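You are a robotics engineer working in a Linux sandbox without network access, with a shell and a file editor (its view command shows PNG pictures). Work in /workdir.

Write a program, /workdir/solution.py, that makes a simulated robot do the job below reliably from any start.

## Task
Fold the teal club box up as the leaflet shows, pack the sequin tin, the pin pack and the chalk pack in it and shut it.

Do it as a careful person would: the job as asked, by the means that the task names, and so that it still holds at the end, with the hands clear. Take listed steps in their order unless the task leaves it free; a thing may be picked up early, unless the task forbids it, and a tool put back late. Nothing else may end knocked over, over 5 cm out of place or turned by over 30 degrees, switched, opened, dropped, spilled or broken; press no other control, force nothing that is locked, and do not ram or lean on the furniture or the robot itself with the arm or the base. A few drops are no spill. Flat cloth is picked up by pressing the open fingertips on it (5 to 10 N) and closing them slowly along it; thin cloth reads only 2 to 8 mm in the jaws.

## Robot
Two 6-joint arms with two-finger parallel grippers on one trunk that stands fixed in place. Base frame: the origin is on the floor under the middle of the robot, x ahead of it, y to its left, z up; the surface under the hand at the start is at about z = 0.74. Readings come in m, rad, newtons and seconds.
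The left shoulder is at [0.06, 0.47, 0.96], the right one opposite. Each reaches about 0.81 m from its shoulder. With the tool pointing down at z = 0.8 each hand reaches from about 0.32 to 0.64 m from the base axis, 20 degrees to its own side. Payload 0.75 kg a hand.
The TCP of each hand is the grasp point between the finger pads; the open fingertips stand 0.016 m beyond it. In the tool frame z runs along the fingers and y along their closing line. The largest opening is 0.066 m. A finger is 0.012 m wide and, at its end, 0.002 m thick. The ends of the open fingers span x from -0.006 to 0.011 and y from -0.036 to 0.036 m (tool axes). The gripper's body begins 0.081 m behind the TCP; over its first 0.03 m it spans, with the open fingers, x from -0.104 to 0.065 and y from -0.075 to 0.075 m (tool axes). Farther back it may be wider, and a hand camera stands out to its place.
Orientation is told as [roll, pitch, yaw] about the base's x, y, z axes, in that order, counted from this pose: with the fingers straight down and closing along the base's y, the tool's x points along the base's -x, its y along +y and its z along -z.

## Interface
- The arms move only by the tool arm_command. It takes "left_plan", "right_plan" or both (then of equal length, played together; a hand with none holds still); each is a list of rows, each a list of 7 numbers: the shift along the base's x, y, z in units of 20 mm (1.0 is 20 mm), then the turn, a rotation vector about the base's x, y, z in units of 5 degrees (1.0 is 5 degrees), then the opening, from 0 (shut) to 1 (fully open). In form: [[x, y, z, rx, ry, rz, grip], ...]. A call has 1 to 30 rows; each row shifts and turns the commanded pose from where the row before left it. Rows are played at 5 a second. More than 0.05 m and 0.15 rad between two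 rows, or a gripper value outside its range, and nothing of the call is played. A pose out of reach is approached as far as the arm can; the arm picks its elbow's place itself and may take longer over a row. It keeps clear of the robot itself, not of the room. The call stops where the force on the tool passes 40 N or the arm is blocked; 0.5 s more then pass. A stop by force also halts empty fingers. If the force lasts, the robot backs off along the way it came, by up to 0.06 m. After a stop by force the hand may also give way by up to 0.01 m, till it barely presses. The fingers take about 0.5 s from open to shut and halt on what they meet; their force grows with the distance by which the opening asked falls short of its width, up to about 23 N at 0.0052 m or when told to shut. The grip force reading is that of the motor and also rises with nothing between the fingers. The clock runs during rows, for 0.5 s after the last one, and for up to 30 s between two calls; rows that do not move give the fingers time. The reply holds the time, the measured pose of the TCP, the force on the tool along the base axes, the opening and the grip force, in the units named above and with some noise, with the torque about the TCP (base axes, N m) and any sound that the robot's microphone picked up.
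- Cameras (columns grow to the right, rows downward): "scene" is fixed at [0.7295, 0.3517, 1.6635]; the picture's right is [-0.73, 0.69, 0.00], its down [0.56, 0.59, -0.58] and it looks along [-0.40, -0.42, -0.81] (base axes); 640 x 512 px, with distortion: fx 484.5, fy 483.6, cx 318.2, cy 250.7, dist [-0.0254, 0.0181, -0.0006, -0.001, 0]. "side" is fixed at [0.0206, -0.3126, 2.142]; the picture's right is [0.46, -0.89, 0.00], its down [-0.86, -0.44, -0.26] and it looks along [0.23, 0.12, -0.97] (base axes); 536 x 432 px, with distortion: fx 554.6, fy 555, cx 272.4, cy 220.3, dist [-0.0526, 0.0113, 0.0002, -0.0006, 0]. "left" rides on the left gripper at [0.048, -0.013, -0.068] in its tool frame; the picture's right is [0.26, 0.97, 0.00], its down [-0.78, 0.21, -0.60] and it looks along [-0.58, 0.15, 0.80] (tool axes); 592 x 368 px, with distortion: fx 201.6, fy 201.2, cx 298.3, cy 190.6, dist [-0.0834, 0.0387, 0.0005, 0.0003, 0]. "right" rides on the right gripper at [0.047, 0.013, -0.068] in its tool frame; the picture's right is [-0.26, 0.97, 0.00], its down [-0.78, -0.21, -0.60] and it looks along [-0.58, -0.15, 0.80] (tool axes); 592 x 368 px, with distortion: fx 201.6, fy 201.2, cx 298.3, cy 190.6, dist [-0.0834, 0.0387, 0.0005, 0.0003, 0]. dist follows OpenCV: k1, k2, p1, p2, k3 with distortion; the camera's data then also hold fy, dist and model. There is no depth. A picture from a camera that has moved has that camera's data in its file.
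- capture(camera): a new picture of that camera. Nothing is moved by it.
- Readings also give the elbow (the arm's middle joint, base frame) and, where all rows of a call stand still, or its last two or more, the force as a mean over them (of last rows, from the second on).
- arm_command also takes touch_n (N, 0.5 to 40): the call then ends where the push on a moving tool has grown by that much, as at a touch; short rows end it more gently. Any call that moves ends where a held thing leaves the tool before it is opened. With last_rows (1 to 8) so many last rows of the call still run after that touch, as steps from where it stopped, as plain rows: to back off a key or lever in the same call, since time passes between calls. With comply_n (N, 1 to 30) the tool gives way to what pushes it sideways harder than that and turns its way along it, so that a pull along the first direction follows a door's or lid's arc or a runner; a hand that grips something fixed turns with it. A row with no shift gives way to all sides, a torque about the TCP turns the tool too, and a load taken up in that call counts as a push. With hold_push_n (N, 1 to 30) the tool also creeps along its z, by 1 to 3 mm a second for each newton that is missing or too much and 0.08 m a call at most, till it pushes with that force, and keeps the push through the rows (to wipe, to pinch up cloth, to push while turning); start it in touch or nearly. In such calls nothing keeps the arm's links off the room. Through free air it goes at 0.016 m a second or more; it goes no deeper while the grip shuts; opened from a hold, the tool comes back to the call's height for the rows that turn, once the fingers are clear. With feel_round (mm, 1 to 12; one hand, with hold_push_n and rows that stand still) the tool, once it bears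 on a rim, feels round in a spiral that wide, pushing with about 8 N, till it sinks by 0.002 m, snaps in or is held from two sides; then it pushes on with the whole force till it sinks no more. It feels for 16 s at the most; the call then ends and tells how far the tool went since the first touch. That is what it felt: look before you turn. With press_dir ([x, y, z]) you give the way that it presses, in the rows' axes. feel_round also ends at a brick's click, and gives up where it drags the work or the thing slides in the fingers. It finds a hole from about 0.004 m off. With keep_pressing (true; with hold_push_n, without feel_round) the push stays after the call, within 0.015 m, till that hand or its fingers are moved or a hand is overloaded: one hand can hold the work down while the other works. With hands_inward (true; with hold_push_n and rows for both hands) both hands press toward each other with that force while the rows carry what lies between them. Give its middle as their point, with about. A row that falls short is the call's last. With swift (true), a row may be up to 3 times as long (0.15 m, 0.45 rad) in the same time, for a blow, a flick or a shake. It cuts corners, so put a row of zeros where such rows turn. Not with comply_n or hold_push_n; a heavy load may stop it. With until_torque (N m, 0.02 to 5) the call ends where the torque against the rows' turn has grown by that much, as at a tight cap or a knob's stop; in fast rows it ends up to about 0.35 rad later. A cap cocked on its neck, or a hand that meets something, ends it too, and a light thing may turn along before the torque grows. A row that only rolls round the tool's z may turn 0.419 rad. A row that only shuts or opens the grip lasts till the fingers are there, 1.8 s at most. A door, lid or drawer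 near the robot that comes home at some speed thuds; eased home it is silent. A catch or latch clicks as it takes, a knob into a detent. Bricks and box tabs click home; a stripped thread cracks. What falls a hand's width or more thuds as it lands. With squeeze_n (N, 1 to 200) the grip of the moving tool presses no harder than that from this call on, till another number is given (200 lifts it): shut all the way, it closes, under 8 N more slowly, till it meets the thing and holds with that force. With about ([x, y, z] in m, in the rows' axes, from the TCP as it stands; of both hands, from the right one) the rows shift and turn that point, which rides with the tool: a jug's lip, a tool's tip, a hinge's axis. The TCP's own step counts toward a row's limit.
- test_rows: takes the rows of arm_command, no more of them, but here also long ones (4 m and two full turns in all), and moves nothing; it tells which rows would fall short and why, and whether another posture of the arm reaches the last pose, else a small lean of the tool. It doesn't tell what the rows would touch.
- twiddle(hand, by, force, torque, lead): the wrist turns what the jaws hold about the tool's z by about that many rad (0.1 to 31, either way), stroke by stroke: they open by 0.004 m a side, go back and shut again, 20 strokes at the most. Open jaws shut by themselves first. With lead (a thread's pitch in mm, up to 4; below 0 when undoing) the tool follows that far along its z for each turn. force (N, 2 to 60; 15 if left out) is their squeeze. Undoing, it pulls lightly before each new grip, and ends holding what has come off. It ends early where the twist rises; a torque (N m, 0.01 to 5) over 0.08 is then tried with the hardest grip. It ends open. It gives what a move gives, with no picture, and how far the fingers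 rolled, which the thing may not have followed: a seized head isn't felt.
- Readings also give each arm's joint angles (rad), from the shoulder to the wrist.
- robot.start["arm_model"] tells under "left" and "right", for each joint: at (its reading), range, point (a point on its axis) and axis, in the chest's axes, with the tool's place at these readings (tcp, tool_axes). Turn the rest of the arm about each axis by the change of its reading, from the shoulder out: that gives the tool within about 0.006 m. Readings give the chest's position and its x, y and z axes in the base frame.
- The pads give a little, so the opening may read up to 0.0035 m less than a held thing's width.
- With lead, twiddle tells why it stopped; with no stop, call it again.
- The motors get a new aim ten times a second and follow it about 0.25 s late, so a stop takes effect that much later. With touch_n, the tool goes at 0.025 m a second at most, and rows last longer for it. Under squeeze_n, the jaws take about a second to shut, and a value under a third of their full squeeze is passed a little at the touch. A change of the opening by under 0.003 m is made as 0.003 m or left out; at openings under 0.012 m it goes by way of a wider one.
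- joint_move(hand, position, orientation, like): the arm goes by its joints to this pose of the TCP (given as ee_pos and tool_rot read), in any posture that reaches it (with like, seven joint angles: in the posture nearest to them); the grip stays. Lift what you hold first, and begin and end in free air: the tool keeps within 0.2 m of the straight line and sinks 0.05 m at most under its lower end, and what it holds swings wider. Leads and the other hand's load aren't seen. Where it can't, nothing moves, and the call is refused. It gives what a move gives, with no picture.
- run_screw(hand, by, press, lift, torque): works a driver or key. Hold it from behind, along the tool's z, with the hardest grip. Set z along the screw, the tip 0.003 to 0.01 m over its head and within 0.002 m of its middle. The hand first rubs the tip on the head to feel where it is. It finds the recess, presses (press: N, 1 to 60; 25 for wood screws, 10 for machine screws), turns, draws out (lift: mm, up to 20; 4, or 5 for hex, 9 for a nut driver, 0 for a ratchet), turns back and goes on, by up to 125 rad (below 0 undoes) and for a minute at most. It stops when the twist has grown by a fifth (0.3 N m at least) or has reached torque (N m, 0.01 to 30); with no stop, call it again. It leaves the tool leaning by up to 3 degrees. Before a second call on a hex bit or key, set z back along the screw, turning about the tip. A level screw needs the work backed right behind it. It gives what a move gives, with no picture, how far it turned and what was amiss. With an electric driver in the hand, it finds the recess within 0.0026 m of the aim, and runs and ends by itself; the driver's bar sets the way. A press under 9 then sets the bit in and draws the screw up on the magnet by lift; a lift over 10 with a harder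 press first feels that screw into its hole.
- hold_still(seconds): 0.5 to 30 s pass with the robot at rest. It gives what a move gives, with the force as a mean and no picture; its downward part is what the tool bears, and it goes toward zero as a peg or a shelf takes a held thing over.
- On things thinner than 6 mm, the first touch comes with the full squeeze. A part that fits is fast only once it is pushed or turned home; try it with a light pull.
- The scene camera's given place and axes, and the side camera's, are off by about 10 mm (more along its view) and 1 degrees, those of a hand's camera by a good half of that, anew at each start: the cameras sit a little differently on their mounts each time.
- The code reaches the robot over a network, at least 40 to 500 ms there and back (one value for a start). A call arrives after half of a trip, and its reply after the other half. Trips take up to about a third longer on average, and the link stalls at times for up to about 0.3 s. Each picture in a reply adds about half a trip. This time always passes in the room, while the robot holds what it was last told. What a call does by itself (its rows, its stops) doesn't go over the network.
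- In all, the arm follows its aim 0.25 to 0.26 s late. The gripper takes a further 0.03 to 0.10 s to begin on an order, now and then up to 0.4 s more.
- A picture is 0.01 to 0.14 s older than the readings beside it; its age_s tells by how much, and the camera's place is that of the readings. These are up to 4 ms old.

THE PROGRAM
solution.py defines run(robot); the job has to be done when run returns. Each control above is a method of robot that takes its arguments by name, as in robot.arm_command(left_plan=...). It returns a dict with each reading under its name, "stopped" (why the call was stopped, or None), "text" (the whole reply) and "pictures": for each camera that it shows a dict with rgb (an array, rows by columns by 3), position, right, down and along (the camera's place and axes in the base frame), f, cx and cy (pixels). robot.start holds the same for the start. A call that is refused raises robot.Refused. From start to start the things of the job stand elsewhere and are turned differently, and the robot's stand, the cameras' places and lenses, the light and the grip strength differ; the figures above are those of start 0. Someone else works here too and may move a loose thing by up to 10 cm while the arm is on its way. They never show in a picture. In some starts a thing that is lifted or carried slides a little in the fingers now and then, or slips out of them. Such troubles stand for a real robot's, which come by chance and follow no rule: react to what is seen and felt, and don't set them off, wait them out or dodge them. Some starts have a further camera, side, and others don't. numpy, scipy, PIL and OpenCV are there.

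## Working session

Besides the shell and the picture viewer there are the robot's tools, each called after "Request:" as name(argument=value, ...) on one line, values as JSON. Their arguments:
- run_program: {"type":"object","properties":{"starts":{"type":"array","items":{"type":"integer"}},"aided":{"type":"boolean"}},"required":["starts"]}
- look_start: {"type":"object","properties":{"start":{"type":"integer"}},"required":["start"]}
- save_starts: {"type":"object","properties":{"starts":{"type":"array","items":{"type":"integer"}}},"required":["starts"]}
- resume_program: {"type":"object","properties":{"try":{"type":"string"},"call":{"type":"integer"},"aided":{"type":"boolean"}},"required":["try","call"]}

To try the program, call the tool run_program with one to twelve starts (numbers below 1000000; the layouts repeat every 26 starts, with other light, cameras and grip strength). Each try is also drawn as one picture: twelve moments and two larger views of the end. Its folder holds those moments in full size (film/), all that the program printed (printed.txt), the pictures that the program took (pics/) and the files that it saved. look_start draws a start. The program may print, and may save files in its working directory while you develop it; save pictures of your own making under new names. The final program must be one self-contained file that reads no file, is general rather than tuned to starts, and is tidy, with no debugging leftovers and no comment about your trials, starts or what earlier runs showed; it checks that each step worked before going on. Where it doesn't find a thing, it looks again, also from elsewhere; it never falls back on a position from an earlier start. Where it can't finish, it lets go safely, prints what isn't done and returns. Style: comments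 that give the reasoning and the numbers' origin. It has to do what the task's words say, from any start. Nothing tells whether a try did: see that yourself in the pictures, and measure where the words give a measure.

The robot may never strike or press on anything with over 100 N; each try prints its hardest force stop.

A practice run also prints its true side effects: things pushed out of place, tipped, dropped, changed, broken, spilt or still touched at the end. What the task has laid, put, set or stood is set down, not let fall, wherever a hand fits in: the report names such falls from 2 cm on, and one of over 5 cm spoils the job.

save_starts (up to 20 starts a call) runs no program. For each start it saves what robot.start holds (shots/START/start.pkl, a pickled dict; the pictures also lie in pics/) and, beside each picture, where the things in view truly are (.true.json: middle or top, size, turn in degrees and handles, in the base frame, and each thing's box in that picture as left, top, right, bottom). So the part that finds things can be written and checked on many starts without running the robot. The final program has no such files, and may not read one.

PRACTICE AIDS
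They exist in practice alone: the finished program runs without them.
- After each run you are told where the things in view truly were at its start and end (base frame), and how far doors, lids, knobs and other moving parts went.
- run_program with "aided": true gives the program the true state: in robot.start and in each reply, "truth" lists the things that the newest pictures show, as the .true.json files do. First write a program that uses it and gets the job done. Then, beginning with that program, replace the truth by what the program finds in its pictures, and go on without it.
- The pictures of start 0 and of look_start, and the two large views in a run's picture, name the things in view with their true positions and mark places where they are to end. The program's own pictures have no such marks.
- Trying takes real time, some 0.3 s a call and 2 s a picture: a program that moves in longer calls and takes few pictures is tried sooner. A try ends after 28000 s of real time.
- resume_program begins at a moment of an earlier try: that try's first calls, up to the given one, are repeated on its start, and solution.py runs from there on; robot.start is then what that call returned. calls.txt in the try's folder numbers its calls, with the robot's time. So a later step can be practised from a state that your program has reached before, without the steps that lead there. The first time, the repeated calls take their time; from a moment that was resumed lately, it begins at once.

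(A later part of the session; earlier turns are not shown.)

```bash
cd /workdir/dev; cat a_kin.py b_rig.py c_box.py
```

```text
import cv2
import numpy as np
from scipy.ndimage import map_coordinates
from scipy.optimize import least_squares
from scipy.spatial import ConvexHull
from scipy.spatial.distance import cdist
from scipy.spatial.transform import Rotation

rad, deg, norm = np.radians, np.degrees, np.linalg.norm
MM = 1e-3
UP, ZERO = np.array([0., 0., 1.]), np.zeros(3)
TABLE = 0.74


def vec(*values):
    return np.array(values, float)


def unit(v):
    return v / (norm(v, axis=-1, keepdims=True) + 1e-12)


def spin(rotation_vector):
    return Rotation.from_rotvec(rotation_vector).as_matrix()


def turn_between(first, second):
    """The rotation vector, in base axes, that takes the first orientation to the second."""
    return Rotation.from_matrix(second @ np.swapaxes(first, -1, -2)).as_rotvec()


def about(axis, angle):
    """Rotation matrices about the coordinate axis 0, 1 or 2, for an array of angles."""
    i, j = (axis + 1) % 3, (axis + 2) % 3
    matrix = np.zeros(np.shape(angle) + (3, 3))
    matrix[..., axis, axis] = 1
    matrix[..., i, i] = matrix[..., j, j] = np.cos(angle)
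    matrix[..., j, i] = np.sin(angle)
    matrix[..., i, j] = -np.sin(angle)
    return matrix


def steps(first, last, step):
    """Evenly spaced values from first to last, both included, at most step apart."""
    return np.linspace(first, last, int(np.ceil(np.abs(np.subtract(last, first)).max() / step - 1e-9)) + 1)


def tool_axes(pointing, closing):
    """Tool orientation with the fingers along pointing and the jaws' line nearest to closing."""
    z = unit(pointing)
    y = unit(closing - z * (z @ closing))
    return np.column_stack([np.cross(y, z), y, z])


def level(azimuth):
    return vec(np.cos(rad(azimuth)), np.sin(rad(azimuth)), 0)


def leaning(heading, tilt):
    """The direction that is tilt degrees off straight down, toward the level direction heading."""
    return unit(heading * vec(1, 1, 0)) * np.sin(rad(tilt)) - UP * np.cos(rad(tilt))


# ---------------------------------------------------------------- the arms

# Link lengths and joint ranges as robot.start["arm_model"] gives them.
UPPER_ARM, ELBOW_OFFSET, FOREARM, TOOL = np.hypot(.3, .06), np.arctan2(.06, .3), .3, .1997
JOINT_LOW = vec(-3.054, -1.815, .035, -3.054, -1.833, -3.054)
JOINT_HIGH = vec(3.054, 1.2217, 3.107, 3.054, 2.199, 3.054)
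FLANGE = np.array([[0, 0, 1.], [0, 1, 0], [-1, 0, 0]])
DOWN = np.diag([-1., 1, -1])
FULL_OPENING = .0659
FINGERTIP = vec(.0025, 0, .016)
TIP_HALF = vec(.0066, .0023)
# A finger's corners at its tip and 36 mm behind it, from the tip of its pad.
FINGER_CORNERS = np.array([[x, y, z] for xs, ys, z in (((-6.6, 6.6), (0, 2), 0), ((-17.5, 12.5), (0, 16), -36))
                           for x in xs for y in ys]) * MM

# The servos: stiffness (N m / rad), the band in which friction holds a joint (rad),
# and the sag for each N m of the arm's own weight (rad).
STIFFNESS = vec(74, 220, 245, 62, 88, 12)
DEAD_BAND = rad([.22, .15, .33, .12, .1, .33])
LOAD_BAND = rad([0, .09, 0, 0, 0, 0])
SAG = rad([0, .14, .15, .6, .5, 0])

# The gripper as balls (x, y, z, radius; mm, tool axes). A finger's y counts from its pad.
FINGER_BALLS = np.array([[2, 2, 11, 4], [2, 4, 0, 7], [1, 8, -18, 11], [-9, 13, -40, 13], [12, 13, -40, 13],
                         [-13, 15, -60, 16], [16, 15, -58, 17]]) * MM
BODY_BALLS = np.array([[-2, y, -88, 21] for y in (-58, -29, 0, 29, 58)]
                      + [[-5, 0, -117, 31], [0, 0, -160, 32], [0, 0, -200, 30], [53, 0, -84, 22],
                         [-50, 0, -123, 15], [-87, -9, -116, 29], [-87, 9, -116, 29]]) * MM
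LINK_SHARES = np.linspace(.15, 1, 7)[:, None]
BALL_RADII = np.r_[FINGER_BALLS[:, 3], FINGER_BALLS[:, 3], BODY_BALLS[:, 3], [.03] * 7, [.04] * 7]
FINGERS, TIPS = np.arange(len(BALL_RADII)) < 2 * len(FINGER_BALLS), BALL_RADII < .012


class Chain:
    """Kinematics of one arm. The left arm is the right one's mirror image. All work on arrays of poses."""

    def __init__(self, name):
        self.name = name
        self.mirror = vec(1, -1 if name == 'left' else 1, 1)
        self.shoulder = vec(.06, -.47, .96) * self.mirror

    def links(self, q):
        """Elbow, wrist, TCP and tool axes for the joint angles q."""
        q = np.moveaxis(np.asarray(q), -1, 0)
        waist = about(2, q[0])
        elbow = (waist @ about(1, q[1] + ELBOW_OFFSET))[..., 2] * UPPER_ARM
        axes = waist @ about(1, q[1] + q[2] - np.pi / 2)
        wrist = elbow + axes[..., 0] * FOREARM
        axes = axes @ about(0, q[3]) @ about(1, q[4]) @ about(0, q[5]) @ FLANGE
        places = [p * self.mirror + self.shoulder for p in (elbow, wrist, wrist + axes[..., 2] * TOOL)]
        return *places, axes * np.outer(self.mirror, self.mirror)

    def pose(self, q):
        return self.links(q)[2:]

    def point(self, q, on_tool=FINGERTIP):
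        place, axes = self.pose(q)
        return place + (axes @ np.asarray(on_tool)[..., None])[..., 0]

    def solve(self, place, axes):
        """Joint angles with the elbow up and the wrist bent down; a pose beyond reach gives a straight elbow."""
        axes = axes * np.outer(self.mirror, self.mirror)
        x, y, z = np.moveaxis((place - self.shoulder) * self.mirror - axes[..., 2] * TOOL, -1, 0)
        span = np.clip(np.sqrt(x * x + y * y + z * z), .02, UPPER_ARM + FOREARM - 1e-9)
        q0 = np.arctan2(y, x)
        q1 = (np.arctan2(np.hypot(x, y), z) - ELBOW_OFFSET
              - np.arccos((UPPER_ARM ** 2 + span ** 2 - FOREARM ** 2) / (2 * UPPER_ARM * span)))
        q2 = ELBOW_OFFSET + np.arccos((span ** 2 - UPPER_ARM ** 2 - FOREARM ** 2) / (2 * UPPER_ARM * FOREARM))
        m = np.swapaxes(about(2, q0) @ about(1, q1 + q2 - np.pi / 2), -1, -2) @ axes @ FLANGE.T
        return np.stack([q0, q1, q2, np.arctan2(m[..., 1, 0], -m[..., 2, 0]), np.arccos(np.clip(m[..., 0, 0], -1, 1)),
                         np.arctan2(m[..., 0, 1], m[..., 0, 2])], -1)

    def torques(self, q, force, on_tool=FINGERTIP):
        """Joint torques with which a point of the tool pushes with that force."""
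        here = self.point(q, on_tool)
        return np.stack([np.sum((self.point(q + nudge, on_tool) - here) * force, -1) / 1e-6
                         for nudge in np.eye(6) * 1e-6], -1)

    def weight(self, q):
        """The torques that the arm's own weight puts on the joints; its three links have 0.8, 0.7 and 0.9 kg."""
        def energy(angles):
            elbow, wrist, _, axes = self.links(angles)
            return 9.81 * ((.8 * .7 + .7 * .45) * elbow + (.7 * .55 + .9) * wrist + .9 * .11 * axes[..., 2])[..., 2]
        return np.stack([(energy(q) - energy(q + nudge)) / 1e-6 for nudge in np.eye(6) * 1e-6], -1)

    def balls(self, q, opening):
        """Centres of the balls that stand for the arm, in the order of BALL_RADII."""
        elbow, wrist, place, axes = (a[..., None, :] if a.ndim == np.ndim(q) else a for a in self.links(q))
        finger = FINGER_BALLS[:, :3] + np.asarray(opening)[..., None, None] * vec(0, .5, 0)
        hand = [place + part @ np.swapaxes(axes, -1, -2) for part in (finger, finger * vec(1, -1, 1), BODY_BALLS[:, :3])]
        return np.concatenate(hand + [wrist + LINK_SHARES * (elbow - wrist),
                                      elbow + LINK_SHARES * (self.shoulder - elbow)], -2)


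def joint_room(q):
    """The least room (rad) to a joint's limit, to the straight elbow or to the straight wrist, where control is poor."""
    low = np.maximum(JOINT_LOW, [-9, -9, ELBOW_OFFSET + .17, -2.2, .15, -9])
    high = np.minimum(JOINT_HIGH, [9, 9, 9, 2.2, 9, 9])
    return np.minimum(q - low, high - q).min(-1)


class Trouble(Exception):
    """A step could not be done; the text tells which."""


class Path:
    """What one arm does row by row: its true joint angles, the torques it exerts there, and the jaws' opening."""

    def __init__(self, q, opening, torque=0.):
        self.q = np.atleast_2d(q)
        self.opening = np.broadcast_to(opening, len(self.q))
        self.torque = np.broadcast_to(torque, self.q.shape)

    def __len__(self):
        return len(self.q)

    def __add__(self, other):
        return Path(np.r_[self.q, other.q], np.r_[self.opening, other.opening], np.r_[self.torque, other.torque])

    def __getitem__(self, rows):
        return Path(self.q[rows], self.opening[rows], self.torque[rows])

    def held(self, rows):
        """The same with its last row kept up for so many more."""
        return self[np.minimum(np.arange(len(self) + rows), len(self) - 1)]


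def pad(finger, opening):
    """The tip of the finger on the tool's +y (1) or -y side (-1), or the point between the tips (0)."""
    return FINGERTIP + np.multiply.outer(np.multiply(finger, opening), vec(0, .5, 0))


class Arm(Chain):
    """One arm with what is known of its errors. Its q is the true posture; its aim is in the readings' terms."""

    def __init__(self, name, reading):
        super().__init__(name)
        self.zero = np.zeros(6)       # true joint angles less the readings
        self.mount = np.zeros(6)      # the hand camera's true place and turn less the given ones, in tool axes
        self.read(reading)
        self.aim = self.read_place, DOWN
        self.aim_doubt = vec(1, 0)    # how much of the next miss is put down to the aim's place and to its turn
        self.goal = Path(self.q, FULL_OPENING)
        self.heading = np.zeros(6)    # the way each joint last went, against its friction
        self.trim = np.zeros(6)

    def read(self, reading):
        self.read_place = vec(*reading[self.name + '_ee_pos'])
        self.read_axes = Rotation.from_euler('xyz', reading[self.name + '_tool_rot']).as_matrix() @ DOWN
        self.opening = reading[self.name + '_opening']
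        self.force = vec(*reading[self.name + '_force'])

    @property
    def q(self):
        return self.solve(self.read_place, self.read_axes) + self.zero

    def postures(self, points, axes, opening, finger=0):
        """Joint angles at which a fingertip has its lowest corner at the points."""
        corner = np.abs(axes[..., 2, :2]) @ TIP_HALF[:, None] * UP
        return self.solve(points + corner - (axes @ pad(finger, opening)[..., None])[..., 0], axes)

    def trace(self, points, axes, opening, force=ZERO, finger=0):
        """The path on which a fingertip passes the points and pushes with that force."""
        points = np.atleast_2d(points)
        q = self.postures(points, np.broadcast_to(axes, (len(points), 3, 3)), opening, finger)
        return Path(q, opening, self.torques(q, force, pad(finger, opening)))

    def tip(self, finger=0):
        """Where a fingertip's lowest corner is now."""
        return self.point(self.q, pad(finger, self.opening)) - np.abs(self.pose(self.q)[1][2, :2]) @ TIP_HALF * UP

    def rows(self, path):
        """The rows of arm_command for a path. Each joint is aimed past its goal by its sag, its friction and the
        twist that the wanted torque takes."""
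        aims = []
        for q, change, torque, weight in zip(path.q, np.diff(np.r_[self.goal.q, path.q], axis=0), path.torque,
                                             self.weight(path.q)):
            # In a joint that stands still the friction fades, and the lead against it would turn into a push.
            fading = .3 if torque.any() and np.abs(change).max() < 1e-5 else 1
            self.heading = np.clip(self.heading * fading + change / rad(.08), -1, 1)
            aims.append(q + torque / STIFFNESS + self.heading * (DEAD_BAND + LOAD_BAND * np.abs(weight)) - SAG * weight)
        places, axes = self.pose(aims - self.zero + self.trim)
        places, axes = np.r_[[self.aim[0]], places], np.r_[[self.aim[1]], axes]
        self.aim, self.goal = (places[-1], axes[-1]), path[-1:]
        return np.c_[np.diff(places, axis=0) / .02, deg(turn_between(axes[:-1], axes[1:])) / 5,
                     np.clip(path.opening / FULL_OPENING, 0, 1)]

    def learn_aim(self):
        """The true aim is not told at the start or after a stop. A miss in free air shows how far off ours is."""
        (place, axes), (goal, goal_axes) = self.pose(self.q), self.pose(self.goal.q[-1])
        self.aim = (self.aim[0] + self.aim_doubt[0] * (place - goal),
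                    spin(self.aim_doubt[1] * turn_between(goal_axes, axes)) @ self.aim[1])
        self.aim_doubt = np.maximum(self.aim_doubt / (1 + self.aim_doubt), .08)


class Rig:
    """Both arms."""

    def __init__(self, robot):
        self.robot = robot
        self.reply = robot.start
        self.arms = {name: Arm(name, robot.start) for name in ('left', 'right')}

    def other(self, arm):
        return self.arms['left' if arm.name == 'right' else 'right']

    def take(self, reply):
        self.reply = reply
        for arm in self.arms.values():
            arm.read(reply)

    def play(self, paths, **options):
        """Plays the arms' paths together and tells whether they ran to their end."""
        length = max(map(len, paths.values()))
        plans = {arm: arm.rows(path.held(length - len(path))) for arm, path in paths.items()}
        # A row may go 0.05 m and 0.15 rad, which is 2.5 and 1.72 in its units; longer ones are split.
        parts = np.ceil(np.max([np.maximum(norm(p[:, :3], axis=1) / 2.45, norm(p[:, 3:6], axis=1) / 1.68)
                                for p in plans.values()] + [np.ones(length)], axis=0)).astype(int)
        plans = {arm: np.repeat(np.c_[p[:, :6] / parts[:, None], p[:, 6]], parts, axis=0) for arm, p in plans.items()}
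        for first in range(0, parts.sum(), 30):
            self.take(self.robot.arm_command(**{arm.name + '_plan': plan[first:first + 30].tolist()
                                                for arm, plan in plans.items()}, **options))
            if self.reply['stopped'] or 'out of reach' in self.reply['text']:
                log('STOP', (self.reply['stopped'] or str(odd(self.reply)))[:110])
                for arm in self.arms.values():
                    arm.aim, arm.aim_doubt = (arm.read_place, arm.read_axes), vec(1, 1)
                    arm.goal = Path(arm.q, arm.goal.opening)
                return False
        record(self, paths)
        return True

    def jaws(self, arm, opening, **options):
        """Opens or shuts the jaws with the arm at rest."""
        row = [0] * 6 + [min(opening / FULL_OPENING, 1)]
        self.take(self.robot.arm_command(**{arm.name + '_plan': [row, row]}, **options))
        arm.goal = Path(arm.goal.q, opening, arm.goal.torque)

    def settle(self, arm, within=.6 * MM, tries=3):
        """Brings an arm that is in free air onto its goal."""
        for _ in range(tries):
            miss = arm.goal.q[-1] - arm.q
            if norm(arm.point(arm.goal.q[-1]) - arm.point(arm.q)) < within:
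                break
            # A joint that has to turn back must cross its dead band first.
            back = (np.abs(miss) > rad(.06)) & (miss * arm.heading < 0)
            arm.heading = np.where(back, np.sign(miss), arm.heading)
            arm.trim = arm.trim + np.where(back, -.3, .8) * miss
            self.play({arm: arm.goal})


def swing(first, last, opening, pace=1.):
    """The path straight through joint space; at pace 1 a row turns no joint by more than 0.09 rad, the wrist's roll by
    0.14 rad."""
    rows = np.ceil((np.abs(last - first) / vec(.08, .08, .09, .14, .12, .14)).max() / pace) + 1
    share = np.arange(1, rows + 1)[:, None] / rows
    return Path(first + (last - first) * share, opening)


# ---------------------------------------------------------------- the box

CARD = 3 * MM


def mirrored(outline):
    return [(-x, y) for x, y in outline[::-1]]


def symmetric(half):
    return half + mirrored(half)


# The flat blank in mm, measured from pictures: x to its right, y toward the lid, the origin in the base's middle.
# Each panel has its parent, a point on its crease, the direction away from the crease, and its outline.
PANELS = {
    'base': (None, (0, 0), (0, 1), symmetric([(86.5, -81.6), (86.5, 81.6)])),
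    'front': ('base', (0, -81.6), (0, -1), symmetric([(85, -129.6), (85, -81.6)])),
    'top': ('front', (0, -129.6), (0, -1), symmetric([(83, -136.4), (83, -129.6)])),
    'inner': ('top', (0, -136.4), (0, -1), symmetric([(30, -182.5), (32, -185), (63, -185), (65, -182.5),
                                                      (81.5, -182.5), (81.5, -136.4)])),
    'back': ('base', (0, 81.6), (0, 1), symmetric([(85, 81.6), (85, 129.6)])),
    'lid': ('back', (0, 129.6), (0, 1), symmetric([(82, 129.6), (82, 282.5)])),
    'flap': ('lid', (0, 282.5), (0, 1), symmetric([(77, 282.5), (65, 322)])),
    'right side': ('base', (86.5, 0), (1, 0), [(86.5, -78.3), (134.5, -78.3), (134.5, 78.3), (86.5, 78.3)]),
    'right front ear': ('right side', (88.5, -78.3), (0, -1),
                        [(88.5, -78.3), (88.5, -137), (122.5, -137), (133, -118), (133, -78.3)]),
    'right back ear': ('right side', (88.5, 78.3), (0, 1),
                       [(88.5, 78.3), (133, 78.3), (133, 113), (122.5, 132), (88.5, 132)]),
    'right wing': ('lid', (82, 0), (1, 0),
                   [(82, 132.5), (91, 140), (101, 150), (112, 162), (121, 177), (121, 261), (82, 276.5)]),
}
PANELS.update({name.replace('right', 'left'): (parent.replace('right', 'left'), (-crease[0], crease[1]),
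                                               (-away[0], away[1]), mirrored(outline))
               for name, (parent, crease, away, outline) in PANELS.items() if 'right' in name})
OUTLINES = {name: np.array(panel[3]) * MM for name, panel in PANELS.items()}
HULLS = {name: (sides[:, :2], -sides[:, 2]) for name, outline in OUTLINES.items() for sides in [ConvexHull(outline).equations]}


class Box:
    """Where the box is (x, y of the base's middle, yaw in degrees) and how far each crease is folded (degrees)."""

    def __init__(self, state):
        self.state = {name: 0. for name in PANELS} | state
        self.axes = about(2, rad(self.state['yaw']))
        self.middle = vec(self.state['x'], self.state['y'], TABLE + CARD / 2)
        self.pose = vec(*self.middle[:2], self.state['yaw'])
        self.frames = {'base': (self.axes, self.middle)}

    def changed(self, changes):
        return Box(self.state | changes)

    def change_to(self, pose):
        change = pose - self.pose
        return vec(*change[:2], (change[2] + 180) % 360 - 180)

    def frame(self, name):
        """Rotation and shift that take a panel from its place in the flat blank to the base frame."""
        if name not in self.frames:
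            parent, crease, away, _ = PANELS[name]
            axes, shift = self.frame(parent)
            fold = about(1, -away[0] * rad(self.state[name])) if away[0] else about(0, away[1] * rad(self.state[name]))
            crease = vec(*crease, 0) * MM
            self.frames[name] = axes @ fold, shift + axes @ (crease - fold @ crease)
        return self.frames[name]

    def at(self, name, x, y, z=0):
        """The point of a panel at x, y of the flat blank, z off the card's middle toward its inner face (mm)."""
        axes, shift = self.frame(name)
        return shift + axes @ vec(x, y, z) * MM

    def away(self, name):
        return self.frame(name)[0] @ vec(*PANELS[name][2], 0)

    def inward(self, name):
        return self.frame(name)[0][:, 2]

    def corners(self, name):
        axes, shift = self.frame(name)
        return OUTLINES[name] @ axes[:, :2].T + shift

    def solids(self):
        return [np.r_[self.corners(name) + self.inward(name) * CARD / 2, self.corners(name) - self.inward(name) * CARD / 2]
                for name in PANELS]

    def depth(self, eye, points):
        """Where the rays from the eye first meet the card, as a share of their way to the points."""
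        least = np.full(len(points), np.inf)
        for name, (normals, limits) in HULLS.items():
            axes, shift = self.frame(name)
            start, rays = (eye - shift) @ axes, (points - eye) @ axes
            for face in CARD / 2, -CARD / 2:
                share = (face - start[2]) / (rays[:, 2] + 1e-12)
                inside = ((start[:2] + rays[:, :2] * share[:, None]) @ normals.T < limits).all(1)
                least = np.where(inside & (share > 0), np.minimum(least, share), least)
        return least

    def distance(self, points, without=()):
        """Distance from the points to the nearest panel, each taken as the rectangle round it."""
        least = np.inf
        for name in PANELS.keys() - set(without):
            axes, shift = self.frame(name)
            local = (points - shift) @ axes
            inside = np.clip(local, [*OUTLINES[name].min(0), -CARD / 2], [*OUTLINES[name].max(0), CARD / 2])
            least = np.minimum(least, norm(local - inside, axis=-1))
        return least
```

```bash
cd /workdir/dev; cat d_see.py e_plan.py f_watch.py
```

```text
# ---------------------------------------------------------------- seeing

# Pictures are laid flat on a map of the table top: rows along x, columns along y.
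CELL, MAP_CORNER, MAP_SHAPE = .002, vec(.05, -.76), (400, 700)
MAP_POINTS = np.dstack([np.moveaxis(np.indices(MAP_SHAPE), 0, -1) * CELL + MAP_CORNER, np.full(MAP_SHAPE, TABLE)])
TEAL = .15      # (green - red) / (green + red) is about 0.4 on the card, lit or shaded, and below 0 on the wood


class View:
    """A picture and where it was taken from."""

    def __init__(self, picture, arms, carrier=None):
        self.rgb = cv2.GaussianBlur(np.float32(picture['rgb']), (0, 0), .6)
        self.focus, self.centre = vec(picture['f'], picture.get('fy', picture['f'])), vec(picture['cx'], picture['cy'])
        self.lens = vec(*picture.get('dist', [0] * 5))
        left, _, right = np.linalg.svd(np.column_stack([picture['right'], picture['down'], picture['along']]))
        self.place, self.axes, self.carrier = vec(*picture['position']), left @ right, carrier
        if carrier:
            self.reading = carrier.q - carrier.zero
            self.on_tool = (self.place - carrier.read_place) @ carrier.read_axes, carrier.read_axes.T @ self.axes
            self.correct(carrier.zero, carrier.mount)
        red, green, blue = np.moveaxis(self.rgb, -1, 0)
        self.teal = (green - red) / (green + red + 20)
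        self.free = self.past(arms)
        # 1 on the card, -1 on wood (yellowish, or burnt out), and 0 on whatever else may be hiding the card.
        wood = ((red - blue) / (red + blue + 20) > .13) | (red > 200)
        self.evidence = np.float32(np.where(self.teal > TEAL, 1, -1. * wood * self.free))

    def correct(self, zero, mount):
        """Places a hand's camera by these errors of the joint readings and of its mount."""
        place, axes = self.carrier.pose(self.reading + zero)
        self.place, self.axes = place + axes @ (self.on_tool[0] + mount[:3]), axes @ spin(mount[3:]) @ self.on_tool[1]

    def pixels(self, points):
        """Column and row of the points; what is behind the camera or far outside its view lands off the picture."""
        local = (points - self.place) @ self.axes
        x, y = np.moveaxis(local[..., :2] / np.maximum(local[..., 2:], 1e-6), -1, 0)
        k1, k2, p1, p2, k3 = self.lens
        r2 = np.minimum(x * x + y * y, 2 * np.sum((self.centre / self.focus) ** 2))
        scale = 1 + r2 * (k1 + r2 * (k2 + r2 * k3)) + 2 * np.clip(p1 * y + p2 * x, -.01, .01)
        return np.clip(np.stack([x * scale + p2 * r2, y * scale + p1 * r2], -1) * self.focus + self.centre, -9e3, 9e3)

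    def past(self, arms):
        """Which pixels look past the arms. The balls are widened, since they don't cover every corner."""
        height, width = self.teal.shape
        grid = np.float32(np.indices((height // 4, width // 4))[::-1].reshape(2, -1).T * 4 + 1.5)
        matrix = np.r_[np.c_[np.diag(self.focus), self.centre], [[0, 0, 1]]]
        rays = unit(np.c_[cv2.undistortPoints(grid[:, None], matrix, self.lens)[:, 0], np.ones(len(grid))]) @ self.axes.T
        hidden = np.zeros(len(grid), bool)
        for arm in arms:
            own = arm is self.carrier
            balls, radii = arm.balls(arm.q, arm.opening) - self.place, BALL_RADII + (.003 if own else .02)
            counts = FINGERS if own else norm(balls, axis=1) > radii
            hidden |= (rays @ balls[counts].T > np.sqrt(np.maximum(np.sum(balls ** 2, 1) - radii ** 2, 0))[counts]).any(1)
        return cv2.resize(np.uint8(~hidden).reshape(height // 4, -1), (width, height), interpolation=cv2.INTER_NEAREST)

    def laid_flat(self, layer, height=0.):
        return cv2.remap(np.float32(layer), np.float32(self.pixels(MAP_POINTS + UP * height)), None, cv2.INTER_LINEAR)

    def shadow(self, solids, shrink=1):
        """The part of the map that the solids (each a set of corners) cover as seen from here."""
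        cover = np.zeros(np.array(MAP_SHAPE) // shrink, np.uint8)
        for corners in solids:
            rays = corners - self.place
            spots = self.place[:2] + rays[:, :2] * (self.place[2] - TABLE) / np.maximum(-rays[:, 2:], .02)
            cells = ((spots - MAP_CORNER) / CELL - (shrink - 1) / 2) / shrink
            cv2.fillConvexPoly(cover, cv2.convexHull(np.int32(cells[:, ::-1] * 16)), 1, shift=4)
        return cover


def locate(views, box, yaws):
    """The box turned to one of the yaws and shifted to where its outline best covers the teal in the pictures."""
    shrink, reach, best = 3, 50, (-np.inf, box)
    maps = [np.pad(cv2.blur(view.laid_flat(view.evidence), (3, 3))[1::shrink, 1::shrink], reach) for view in views]
    for yaw in yaws:
        turned = box.changed({'yaw': yaw})
        fits = sum(cv2.matchTemplate(flat, np.float32(view.shadow(turned.solids(), shrink)), cv2.TM_CCORR)
                   for view, flat in zip(views, maps))
        if fits.max() > best[0]:
            x, y = box.pose[:2] + (np.array(np.unravel_index(fits.argmax(), fits.shape)) - reach) * CELL * shrink
            best = fits.max(), turned.changed({'x': x, 'y': y})
    return best[1]


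def rim_samples():
    """For each panel, points every 5 mm round its rim: place, outward direction, and whether the rim is cut there."""
    samples = {}
    for name, outline in OUTLINES.items():
        rows = []
        creases = [panel[1:3] for other, panel in PANELS.items() if name in (other, panel[0]) and other != 'base']
        for first, last in zip(outline, np.roll(outline, -1, 0)):
            count = int(norm(last - first) / .005)
            for share in (np.arange(count) + .5) / count:
                point, along = first + (last - first) * share, unit(last - first)
                cut = all(abs((point / MM - spot) @ away) > 3 for spot, away in creases)
                rows.append([*point, 0, along[1], -along[0], 0, cut])
        samples[name] = np.array(rows)
    return samples


RIMS = rim_samples()


class Edges:
    """Points on the box's rims that a view shows, each with the direction across the rim in the picture.
    Those of the outline have the table behind them; the others are cut rims in front of another panel."""

    def __init__(self, view, box, names=PANELS):
        self.view, parts = view, []
        for name in names:
            axes, shift = box.frame(name)
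            points, out = RIMS[name][:, :3], RIMS[name][:, 3:6]
            across = unit(np.cross(np.cross(out, UP), points - (view.place - shift) @ axes))
            across *= np.where(np.sum(across * out, 1) > 0, 1, -1)[:, None]
            points = points + UP * np.sign(across[:, 2:]) * CARD / 2
            parts.append((np.full(len(points), name), points, points @ axes.T + shift, across @ axes.T, RIMS[name][:, 6] > 0))
        self.names, self.local, points, across, cut = map(np.concatenate, zip(*parts))
        near, far = (box.depth(view.place, points + across * gap) for gap in (.6 * MM, 5 * MM))
        self.outline = np.isinf(near) & np.isinf(far)
        self.pixels = view.pixels(points)
        self.across = unit(view.pixels(points + across * MM) - self.pixels)
        free = map_coordinates(view.free, self.pixels.T[::-1], order=0) > 0
        self.keep(free & (self.outline | cut & (np.minimum(near, far) > 1.02)))

    def keep(self, which):
        for field in 'names', 'local', 'outline', 'pixels', 'across':
            setattr(self, field, getattr(self, field)[which])

    def profiles(self, layer, offsets):
        spots = self.pixels[:, None] + self.across[:, None] * offsets[:, None]
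        return map_coordinates(layer, np.moveaxis(spots, -1, 0)[::-1], order=1, cval=np.nan)

    def snap(self, reach):
        """Moves each point onto the picture's edge within so many pixels and drops those that find none. The outline is
        where teal gives way to something redder; another rim is a step in the card's brightness."""
        offsets = np.arange(-reach - 2, reach + 2.1, .5)
        teal, red, green = (self.profiles(layer, offsets) for layer in (self.view.teal, *self.view.rgb.T[:2].swapaxes(1, 2)))
        inside, outside = teal[:, :-8] > TEAL, teal[:, 8:] > TEAL
        layer = np.where(self.outline[:, None], red, green)
        step = (layer[:, 6:-2] - layer[:, 2:-6]) / (layer.max(1, keepdims=True) + 20)
        strength = np.where(self.outline[:, None], step * inside * (teal[:, 8:] < 0), np.abs(step) * inside * outside)
        strength = np.nan_to_num(strength) * np.exp(-.5 * (offsets[4:-4] / reach) ** 2)
        first = strength.argmax(1)
        slopes = np.diff(np.take_along_axis(np.nan_to_num(layer), first[:, None] + np.arange(1, 8), 1)) ** 2 + 1e-9
        self.pixels = self.pixels + self.across * (offsets[first] + slopes @ np.arange(.75, 3.5, .5) / slopes.sum(1))[:, None]
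        self.sought = self.outline.sum()
        self.keep(strength.max(1) > np.where(self.outline, .12, .08))
        return self

    def misses(self, box):
        points = np.empty_like(self.local)
        for name in set(self.names):
            axes, shift = box.frame(name)
            points[self.names == name] = self.local[self.names == name] @ axes.T + shift
        return np.sum((self.view.pixels(points) - self.pixels) * self.across, 1) * np.where(self.outline, 1, .5)


def adjusted(misses, first, doubt, tolerance, usual=None):
    """The values that best do away with the misses (pixels), none too far from the usual by the measure of its doubt.
    A miss of more than the tolerance counts less and less."""
    usual, values = first if usual is None else usual, np.array(first, float)
    for _ in range(4):
        miss = misses(values)
        slopes = np.column_stack([(misses(values + nudge) - miss) * 1e3 for nudge in np.diag(doubt) * 1e-3])
        # Neighbouring points share their errors, so each counts as if it were good to 1.5 pixels only.
        weighted = slopes.T / (1 + (miss / tolerance) ** 2) / 1.5 ** 2
        values -= doubt * np.linalg.solve(weighted @ slopes + np.eye(len(doubt)), weighted @ miss + (values - usual) / doubt)
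    return values


# The readings' errors (standard deviations): the six joints, then the place and the turn of the hand's camera.
ARM_DOUBT = np.r_[rad([.9, .4, .4, 2.6, 2, 2.6]), [.004] * 3, [rad(.5)] * 3]
POSE, POSE_DOUBT = ('x', 'y', 'yaw'), vec(.03, .03, 8)


def calibrate(views, box):
    """Finds both arms' errors and the flat blank's pose from many pictures of its outline."""
    arms, matches = list({view.carrier: 0 for view in views}), []

    def misses(values, matches):
        blank = box.changed(dict(zip(POSE, values)))
        for edges in matches:
            edges.view.correct(*values[3:].reshape(-1, 2, 6)[arms.index(edges.view.carrier)])
        return np.concatenate([edges.misses(blank) for edges in matches])

    usual, doubt = np.r_[box.pose, np.zeros(12 * len(arms))], np.r_[POSE_DOUBT, np.tile(ARM_DOUBT, len(arms))]
    for view in views:
        # Each picture is first matched on its own, so that no wrong match can lead the others astray.
        values = np.r_[locate([view], box, box.pose[2] + steps(-12, 12, 3)).pose, usual[3:]]
        for reach in 16, 10, 6, 3:
            edges = Edges(view, box.changed(dict(zip(POSE, values)))).snap(reach)
            values = adjusted(lambda values: misses(values, [edges]), values, doubt, reach / 4, usual)
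        close = np.sum(np.abs(misses(values, [edges])) < .7)
        log('view', view.carrier.name, edges.sought, len(edges.names), close)
        if close > max(40, edges.sought * .5):
            matches.append(edges)
    values = usual
    for tolerance in 8, 2:
        values = adjusted(lambda values: misses(values, matches), values, doubt, tolerance, usual)
    for reach in 4, 2.5:
        for view in views:
            view.correct(*values[3:].reshape(-1, 2, 6)[arms.index(view.carrier)])
        matches = [Edges(view, box.changed(dict(zip(POSE, values)))).snap(reach) for view in views]
        values = adjusted(lambda values: misses(values, matches), values, doubt, reach / 4, usual)
    good = [edges.view.carrier for edges in matches if np.sum(np.abs(misses(values, [edges])) < 1) > max(40, edges.sought * .5)]
    log('calibrated', [(e.sought, int(np.sum(np.abs(misses(values, [e])) < 1))) for e in matches], np.median(np.abs(misses(values, matches))))
    if min(map(good.count, arms)) < 5:
        return None
    for arm, (zero, mount) in zip(arms, values[3:].reshape(-1, 2, 6)):
        arm.goal, arm.zero, arm.mount = Path(arm.goal.q + zero - arm.zero, arm.goal.opening), zero, mount
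    return box.changed(dict(zip(POSE, values)))


# ---------------------------------------------------------------- planning the moves

PLATE_FRONT, PLATE_TOP = .185, .835
UPPER_ARM_BALLS = np.arange(len(BALL_RADII)) >= len(BALL_RADII) - len(LINK_SHARES)


def plate_gap(balls):
    x, _, z = np.moveaxis(balls, -1, 0)
    return np.where(UPPER_ARM_BALLS, 1, np.hypot(np.maximum(x - PLATE_FRONT, 0), np.maximum(z - PLATE_TOP, 0))) - BALL_RADII


def room_gap(balls):
    """Each ball's distance from the table, the robot's plate and the leaflet's stand."""
    x, y, z = np.moveaxis(balls, -1, 0)
    table = np.where(FINGERS, 1, z - TABLE)
    leaflet = np.maximum((.60 - x) * .87 + (z - TABLE) * .5, np.abs(y + .12) - .30)
    return np.minimum(np.minimum(table, leaflet) - BALL_RADII, plate_gap(balls))


def arm_gap(postures, swept):
    """For each of an arm's postures, given as balls, the least distance from all that the other arm sweeps."""
    radii = np.resize(BALL_RADII, swept.size // 3)
    gaps = (cdist(postures.reshape(-1, 3), swept.reshape(-1, 3)) - radii).min(1)
    return (gaps.reshape(postures.shape[:-1]) - BALL_RADII).min(-1)


class Way:
    """Row by row: where a fingertip is, its push, the jaws' opening, how far the hand has turned (a rotation vector),
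    and the box as it should then stand."""

    def __init__(self, box, point, opening=0., force=ZERO, turn=ZERO):
        self.columns = [box], [point], [opening], [force], [turn]
        self.boxes, self.points, self.openings, self.forces, self.turns = self.columns

    def to(self, point=None, force=None, opening=None, box=None, turn=None, step=.012, rows=1):
        """Goes on evenly to these values, in so many rows at least; what isn't given stays."""
        if point is not None:
            rows = max(rows, int(np.ceil(norm(point - self.points[-1]) / step)))
        for values, last in zip(self.columns[1:], (point, opening, force, turn)):
            values.extend(np.linspace(values[-1], values[-1] if last is None else last, rows + 1)[1:])
        self.boxes.extend([box or self.boxes[-1]] * rows)
        return self

    def by(self, shift, **others):
        return self.to(self.points[-1] + shift, **others)

    def onward(self):
        """A new way that begins where this one ends."""
        return Way(*(values[-1] for values in self.columns))

    def pieces(self, rows):
        for first in range(0, len(self.points) - 1, rows):
            piece = self.onward()
            for part, values in zip(piece.columns, self.columns):
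                part[:] = values[first:first + rows + 1]
            yield piece

    def samples(self):
        """The ends and a row for about every 25 mm or 15 degrees."""
        moves = norm(np.diff(self.points, axis=0), axis=1) / .025 + norm(np.diff(self.turns, axis=0), axis=1) / rad(15)
        rows = {*np.unique(np.r_[0, np.cumsum(moves)] // 1, return_index=True)[1], len(moves)}
        return [tuple(values[row] for values in self.columns) for row in sorted(rows)]


class Grip:
    """How a hand follows its ways: the tool's axes and which finger leads (see pad). The merit ranks the choices."""

    def __init__(self, arm, axes, finger=0, bias=0.):
        self.arm, self.axes, self.finger, self.bias = arm, axes, finger, bias
        self.ways, self.swept, self.merit = [], None, bias

    def path(self, way, shift=ZERO):
        return self.arm.trace(np.array(way.points) + shift, spin(np.array(way.turns)) @ self.axes, np.array(way.openings),
                              np.array(way.forces), self.finger)

    def tip(self):
        return self.arm.tip(self.finger)


def pad_grips(arm, outward, tilt, leans=(0,)):
    """Grips whose outer finger has its pad toward -outward and is tilted to reach under; they may lean sideways."""
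    upright = tool_axes(leaning(-outward, tilt), outward)
    return [Grip(arm, upright @ about(1, rad(lean)) * vec(finger, finger, 1), finger, -abs(lean) * .008)
            for lean in leans for finger in (1, -1)]


def wall_grips(arm, across, leans):
    """Grips that take an upright wall between the jaws, leaning along it."""
    return [Grip(arm, tool_axes(leaning(np.cross(across, UP), lean), across * way), 0, -abs(lean) * .008)
            for lean in leans for way in (1, -1)]


def tip_grips(arm, point, tilts):
    """Grips for the shut fingers' tip at any roll, leaning more or less away from the shoulder."""
    away = deg(np.arctan2(*(point - arm.shoulder)[1::-1]))
    return [Grip(arm, tool_axes(leaning(level(away + turn), tilt), level(away + turn + 90)) @ about(2, rad(roll)), 0,
                 (tilts[0] - tilt) * .008)
            for tilt in tilts for turn in (range(-75, 76, 25) if tilt else [0]) for roll in range(0, 360, 45)]


def rated(grips, ways, things, bare=FINGERS, meanwhile=()):
    """Those grips of one arm that can follow the ways. Ample room adds 1 to the merit, the least allowed adds 0.
    The balls marked as bare may touch the box. At the ways' end the hand also keeps clear of the boxes in meanwhile."""
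    arm = grips[0].arm
    axes, fingers = np.array([grip.axes for grip in grips]), np.array([grip.finger for grip in grips])
    ease, swept = np.ones(len(grips)), []
    samples = [sample for way in ways for sample in way.samples()]
    for box, point, opening, force, turn in samples:
        q = arm.postures(point, spin(turn) @ axes, opening, fingers)
        balls = arm.balls(q, opening)
        gap = np.minimum(room_gap(balls) - .004, np.where(bare, 1, box.distance(balls) - BALL_RADII - .002))
        ease = np.min([ease, joint_room(q) / .25, gap.min(-1) / .02, thing_gap(balls, things).min(-1) / .01], axis=0)
        if norm(force) > 5:
            # The robot refuses an aim that meets its own body, even where the hand never gets that far.
            aim = q + arm.torques(q, force, pad(fingers, opening)) / STIFFNESS
            swept.append(arm.balls(aim, opening))
            ease = np.min([ease, joint_room(aim) / .2, plate_gap(swept[-1]).min(-1) / .012], axis=0)
        swept.append(balls)
    for box in meanwhile:
        ease = np.minimum(ease, np.where(bare, 1, box.distance(balls) - BALL_RADII - .002).min(-1) / .02)
    for grip, room, balls in zip(grips, ease, np.swapaxes(swept, 0, 1)):
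        grip.ways, grip.swept, grip.merit = ways, balls, grip.bias + room
    return [grip for grip, room in zip(grips, ease) if room > 0]


def thing_gap(balls, things):
    gap = np.ones(balls.shape[:-1])
    for thing in things:
        gap = np.minimum(gap, thing.distance(balls) - BALL_RADII)
    return gap


def best_pair(workers, holders, fit=lambda worker, holder: 0):
    """The working and the holding grip that have most merit together and keep clear of each other."""
    best, found = -np.inf, None
    holders = sorted(holders, key=lambda grip: -grip.merit)
    for worker in sorted(workers, key=lambda grip: -grip.merit):
        merits = [(worker.merit + holder.merit + fit(worker, holder), holder) for holder in holders
                  if holder.arm is not worker.arm]
        merits.sort(key=lambda entry: -entry[0])
        for first in range(0, len(merits), 100):
            batch = [(merit, holder) for merit, holder in merits[first:first + 100] if merit > best]
            if not batch:
                break
            gaps = arm_gap(np.array([holder.swept[-2:] for _, holder in batch]), worker.swept).min(-1)
            for (merit, holder), gap in zip(batch, gaps):
                merit += min(0, (gap - .04) / .02)
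                if gap > .012 and merit > best:
                    best, found = merit, (worker, holder)
    log('pair', len(workers), len(holders), round(best, 2), *([found[0].arm.name, round(found[0].merit, 2), round(found[1].merit, 2), arm_gap(found[1].swept[-1], found[0].swept) * 1000] if found else []))
    return found


# ---------------------------------------------------------------- looking

CAMERA = vec(.048, 0, -.068)        # about where a hand's camera sits on the tool
SIGHT = unit(vec(-.3, 0, 1))        # the middle of what it sees beyond the fingertips


class Watcher(Hands):

    def view(self, camera):
        reply = self.robot.capture(camera=camera)
        self.take(reply)
        keep(self, reply, camera)
        return View(reply['pictures'][camera], self.arms.values(), self.arms.get(camera))

    def fixed_views(self):
        return [self.view(camera) for camera in ('scene', 'side') if camera in self.robot.start['pictures']]

    def view_from(self, arm, posture):
        self.let_go(arm)
        self.go(arm, posture, 0.)
        return self.view(arm.name)

    def lookouts(self, arm, targets, count):
        """Postures from which the hand's camera sees one of the targets, as unlike each other as can be."""
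        sight = tool_axes(SIGHT, vec(0, 1, 0))
        poses = [(target - line * .29, tool_axes(line, level(roll)) @ sight.T) for target in targets
                 for line in [-UP] + [leaning(level(heading), 28) for heading in range(0, 360, 45)] for roll in range(0, 360, 30)]
        places, axes = map(np.array, zip(*poses))
        q = arm.solve(places - axes @ CAMERA, axes)
        q = q[(joint_room(q) > .3) & (np.abs(q[:, 3]) < 1.2) & (np.abs(q[:, 5]) < 2.2)]
        q = q[self.clearance(arm, Path(q, 0.)) > .06]
        chosen = [self.home(arm)]
        for _ in range(min(count, len(q))):
            chosen.append(q[cdist(q * vec(2, 2, 2, 1, 1.5, .6), chosen * vec(2, 2, 2, 1, 1.5, .6)).min(1).argmax()])
        return sorted(chosen[1:], key=lambda posture: posture[5])

    def survey(self):
        """Finds the flat blank, roughly with the fixed cameras, and then calibrates both arms on it."""
        for _ in range(3):
            self.park()
            blank = Box({'x': .42, 'y': -.05, 'yaw': 0})
            blank = locate(self.fixed_views(), blank, range(-180, 180, 5))
            log('rough', blank.pose * [1e3, 1e3, 1])
            views = []
            for arm in self.arms.values():
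                targets = [blank.at('base', 0, y) for y in (-70, 60, 190)]
                views += [self.view_from(arm, posture) for posture in self.lookouts(arm, targets, 8)]
                self.park(arm)
            self.box = calibrate(views, blank)
            if self.box:
                return
        raise Trouble('the flat box was not found')
```

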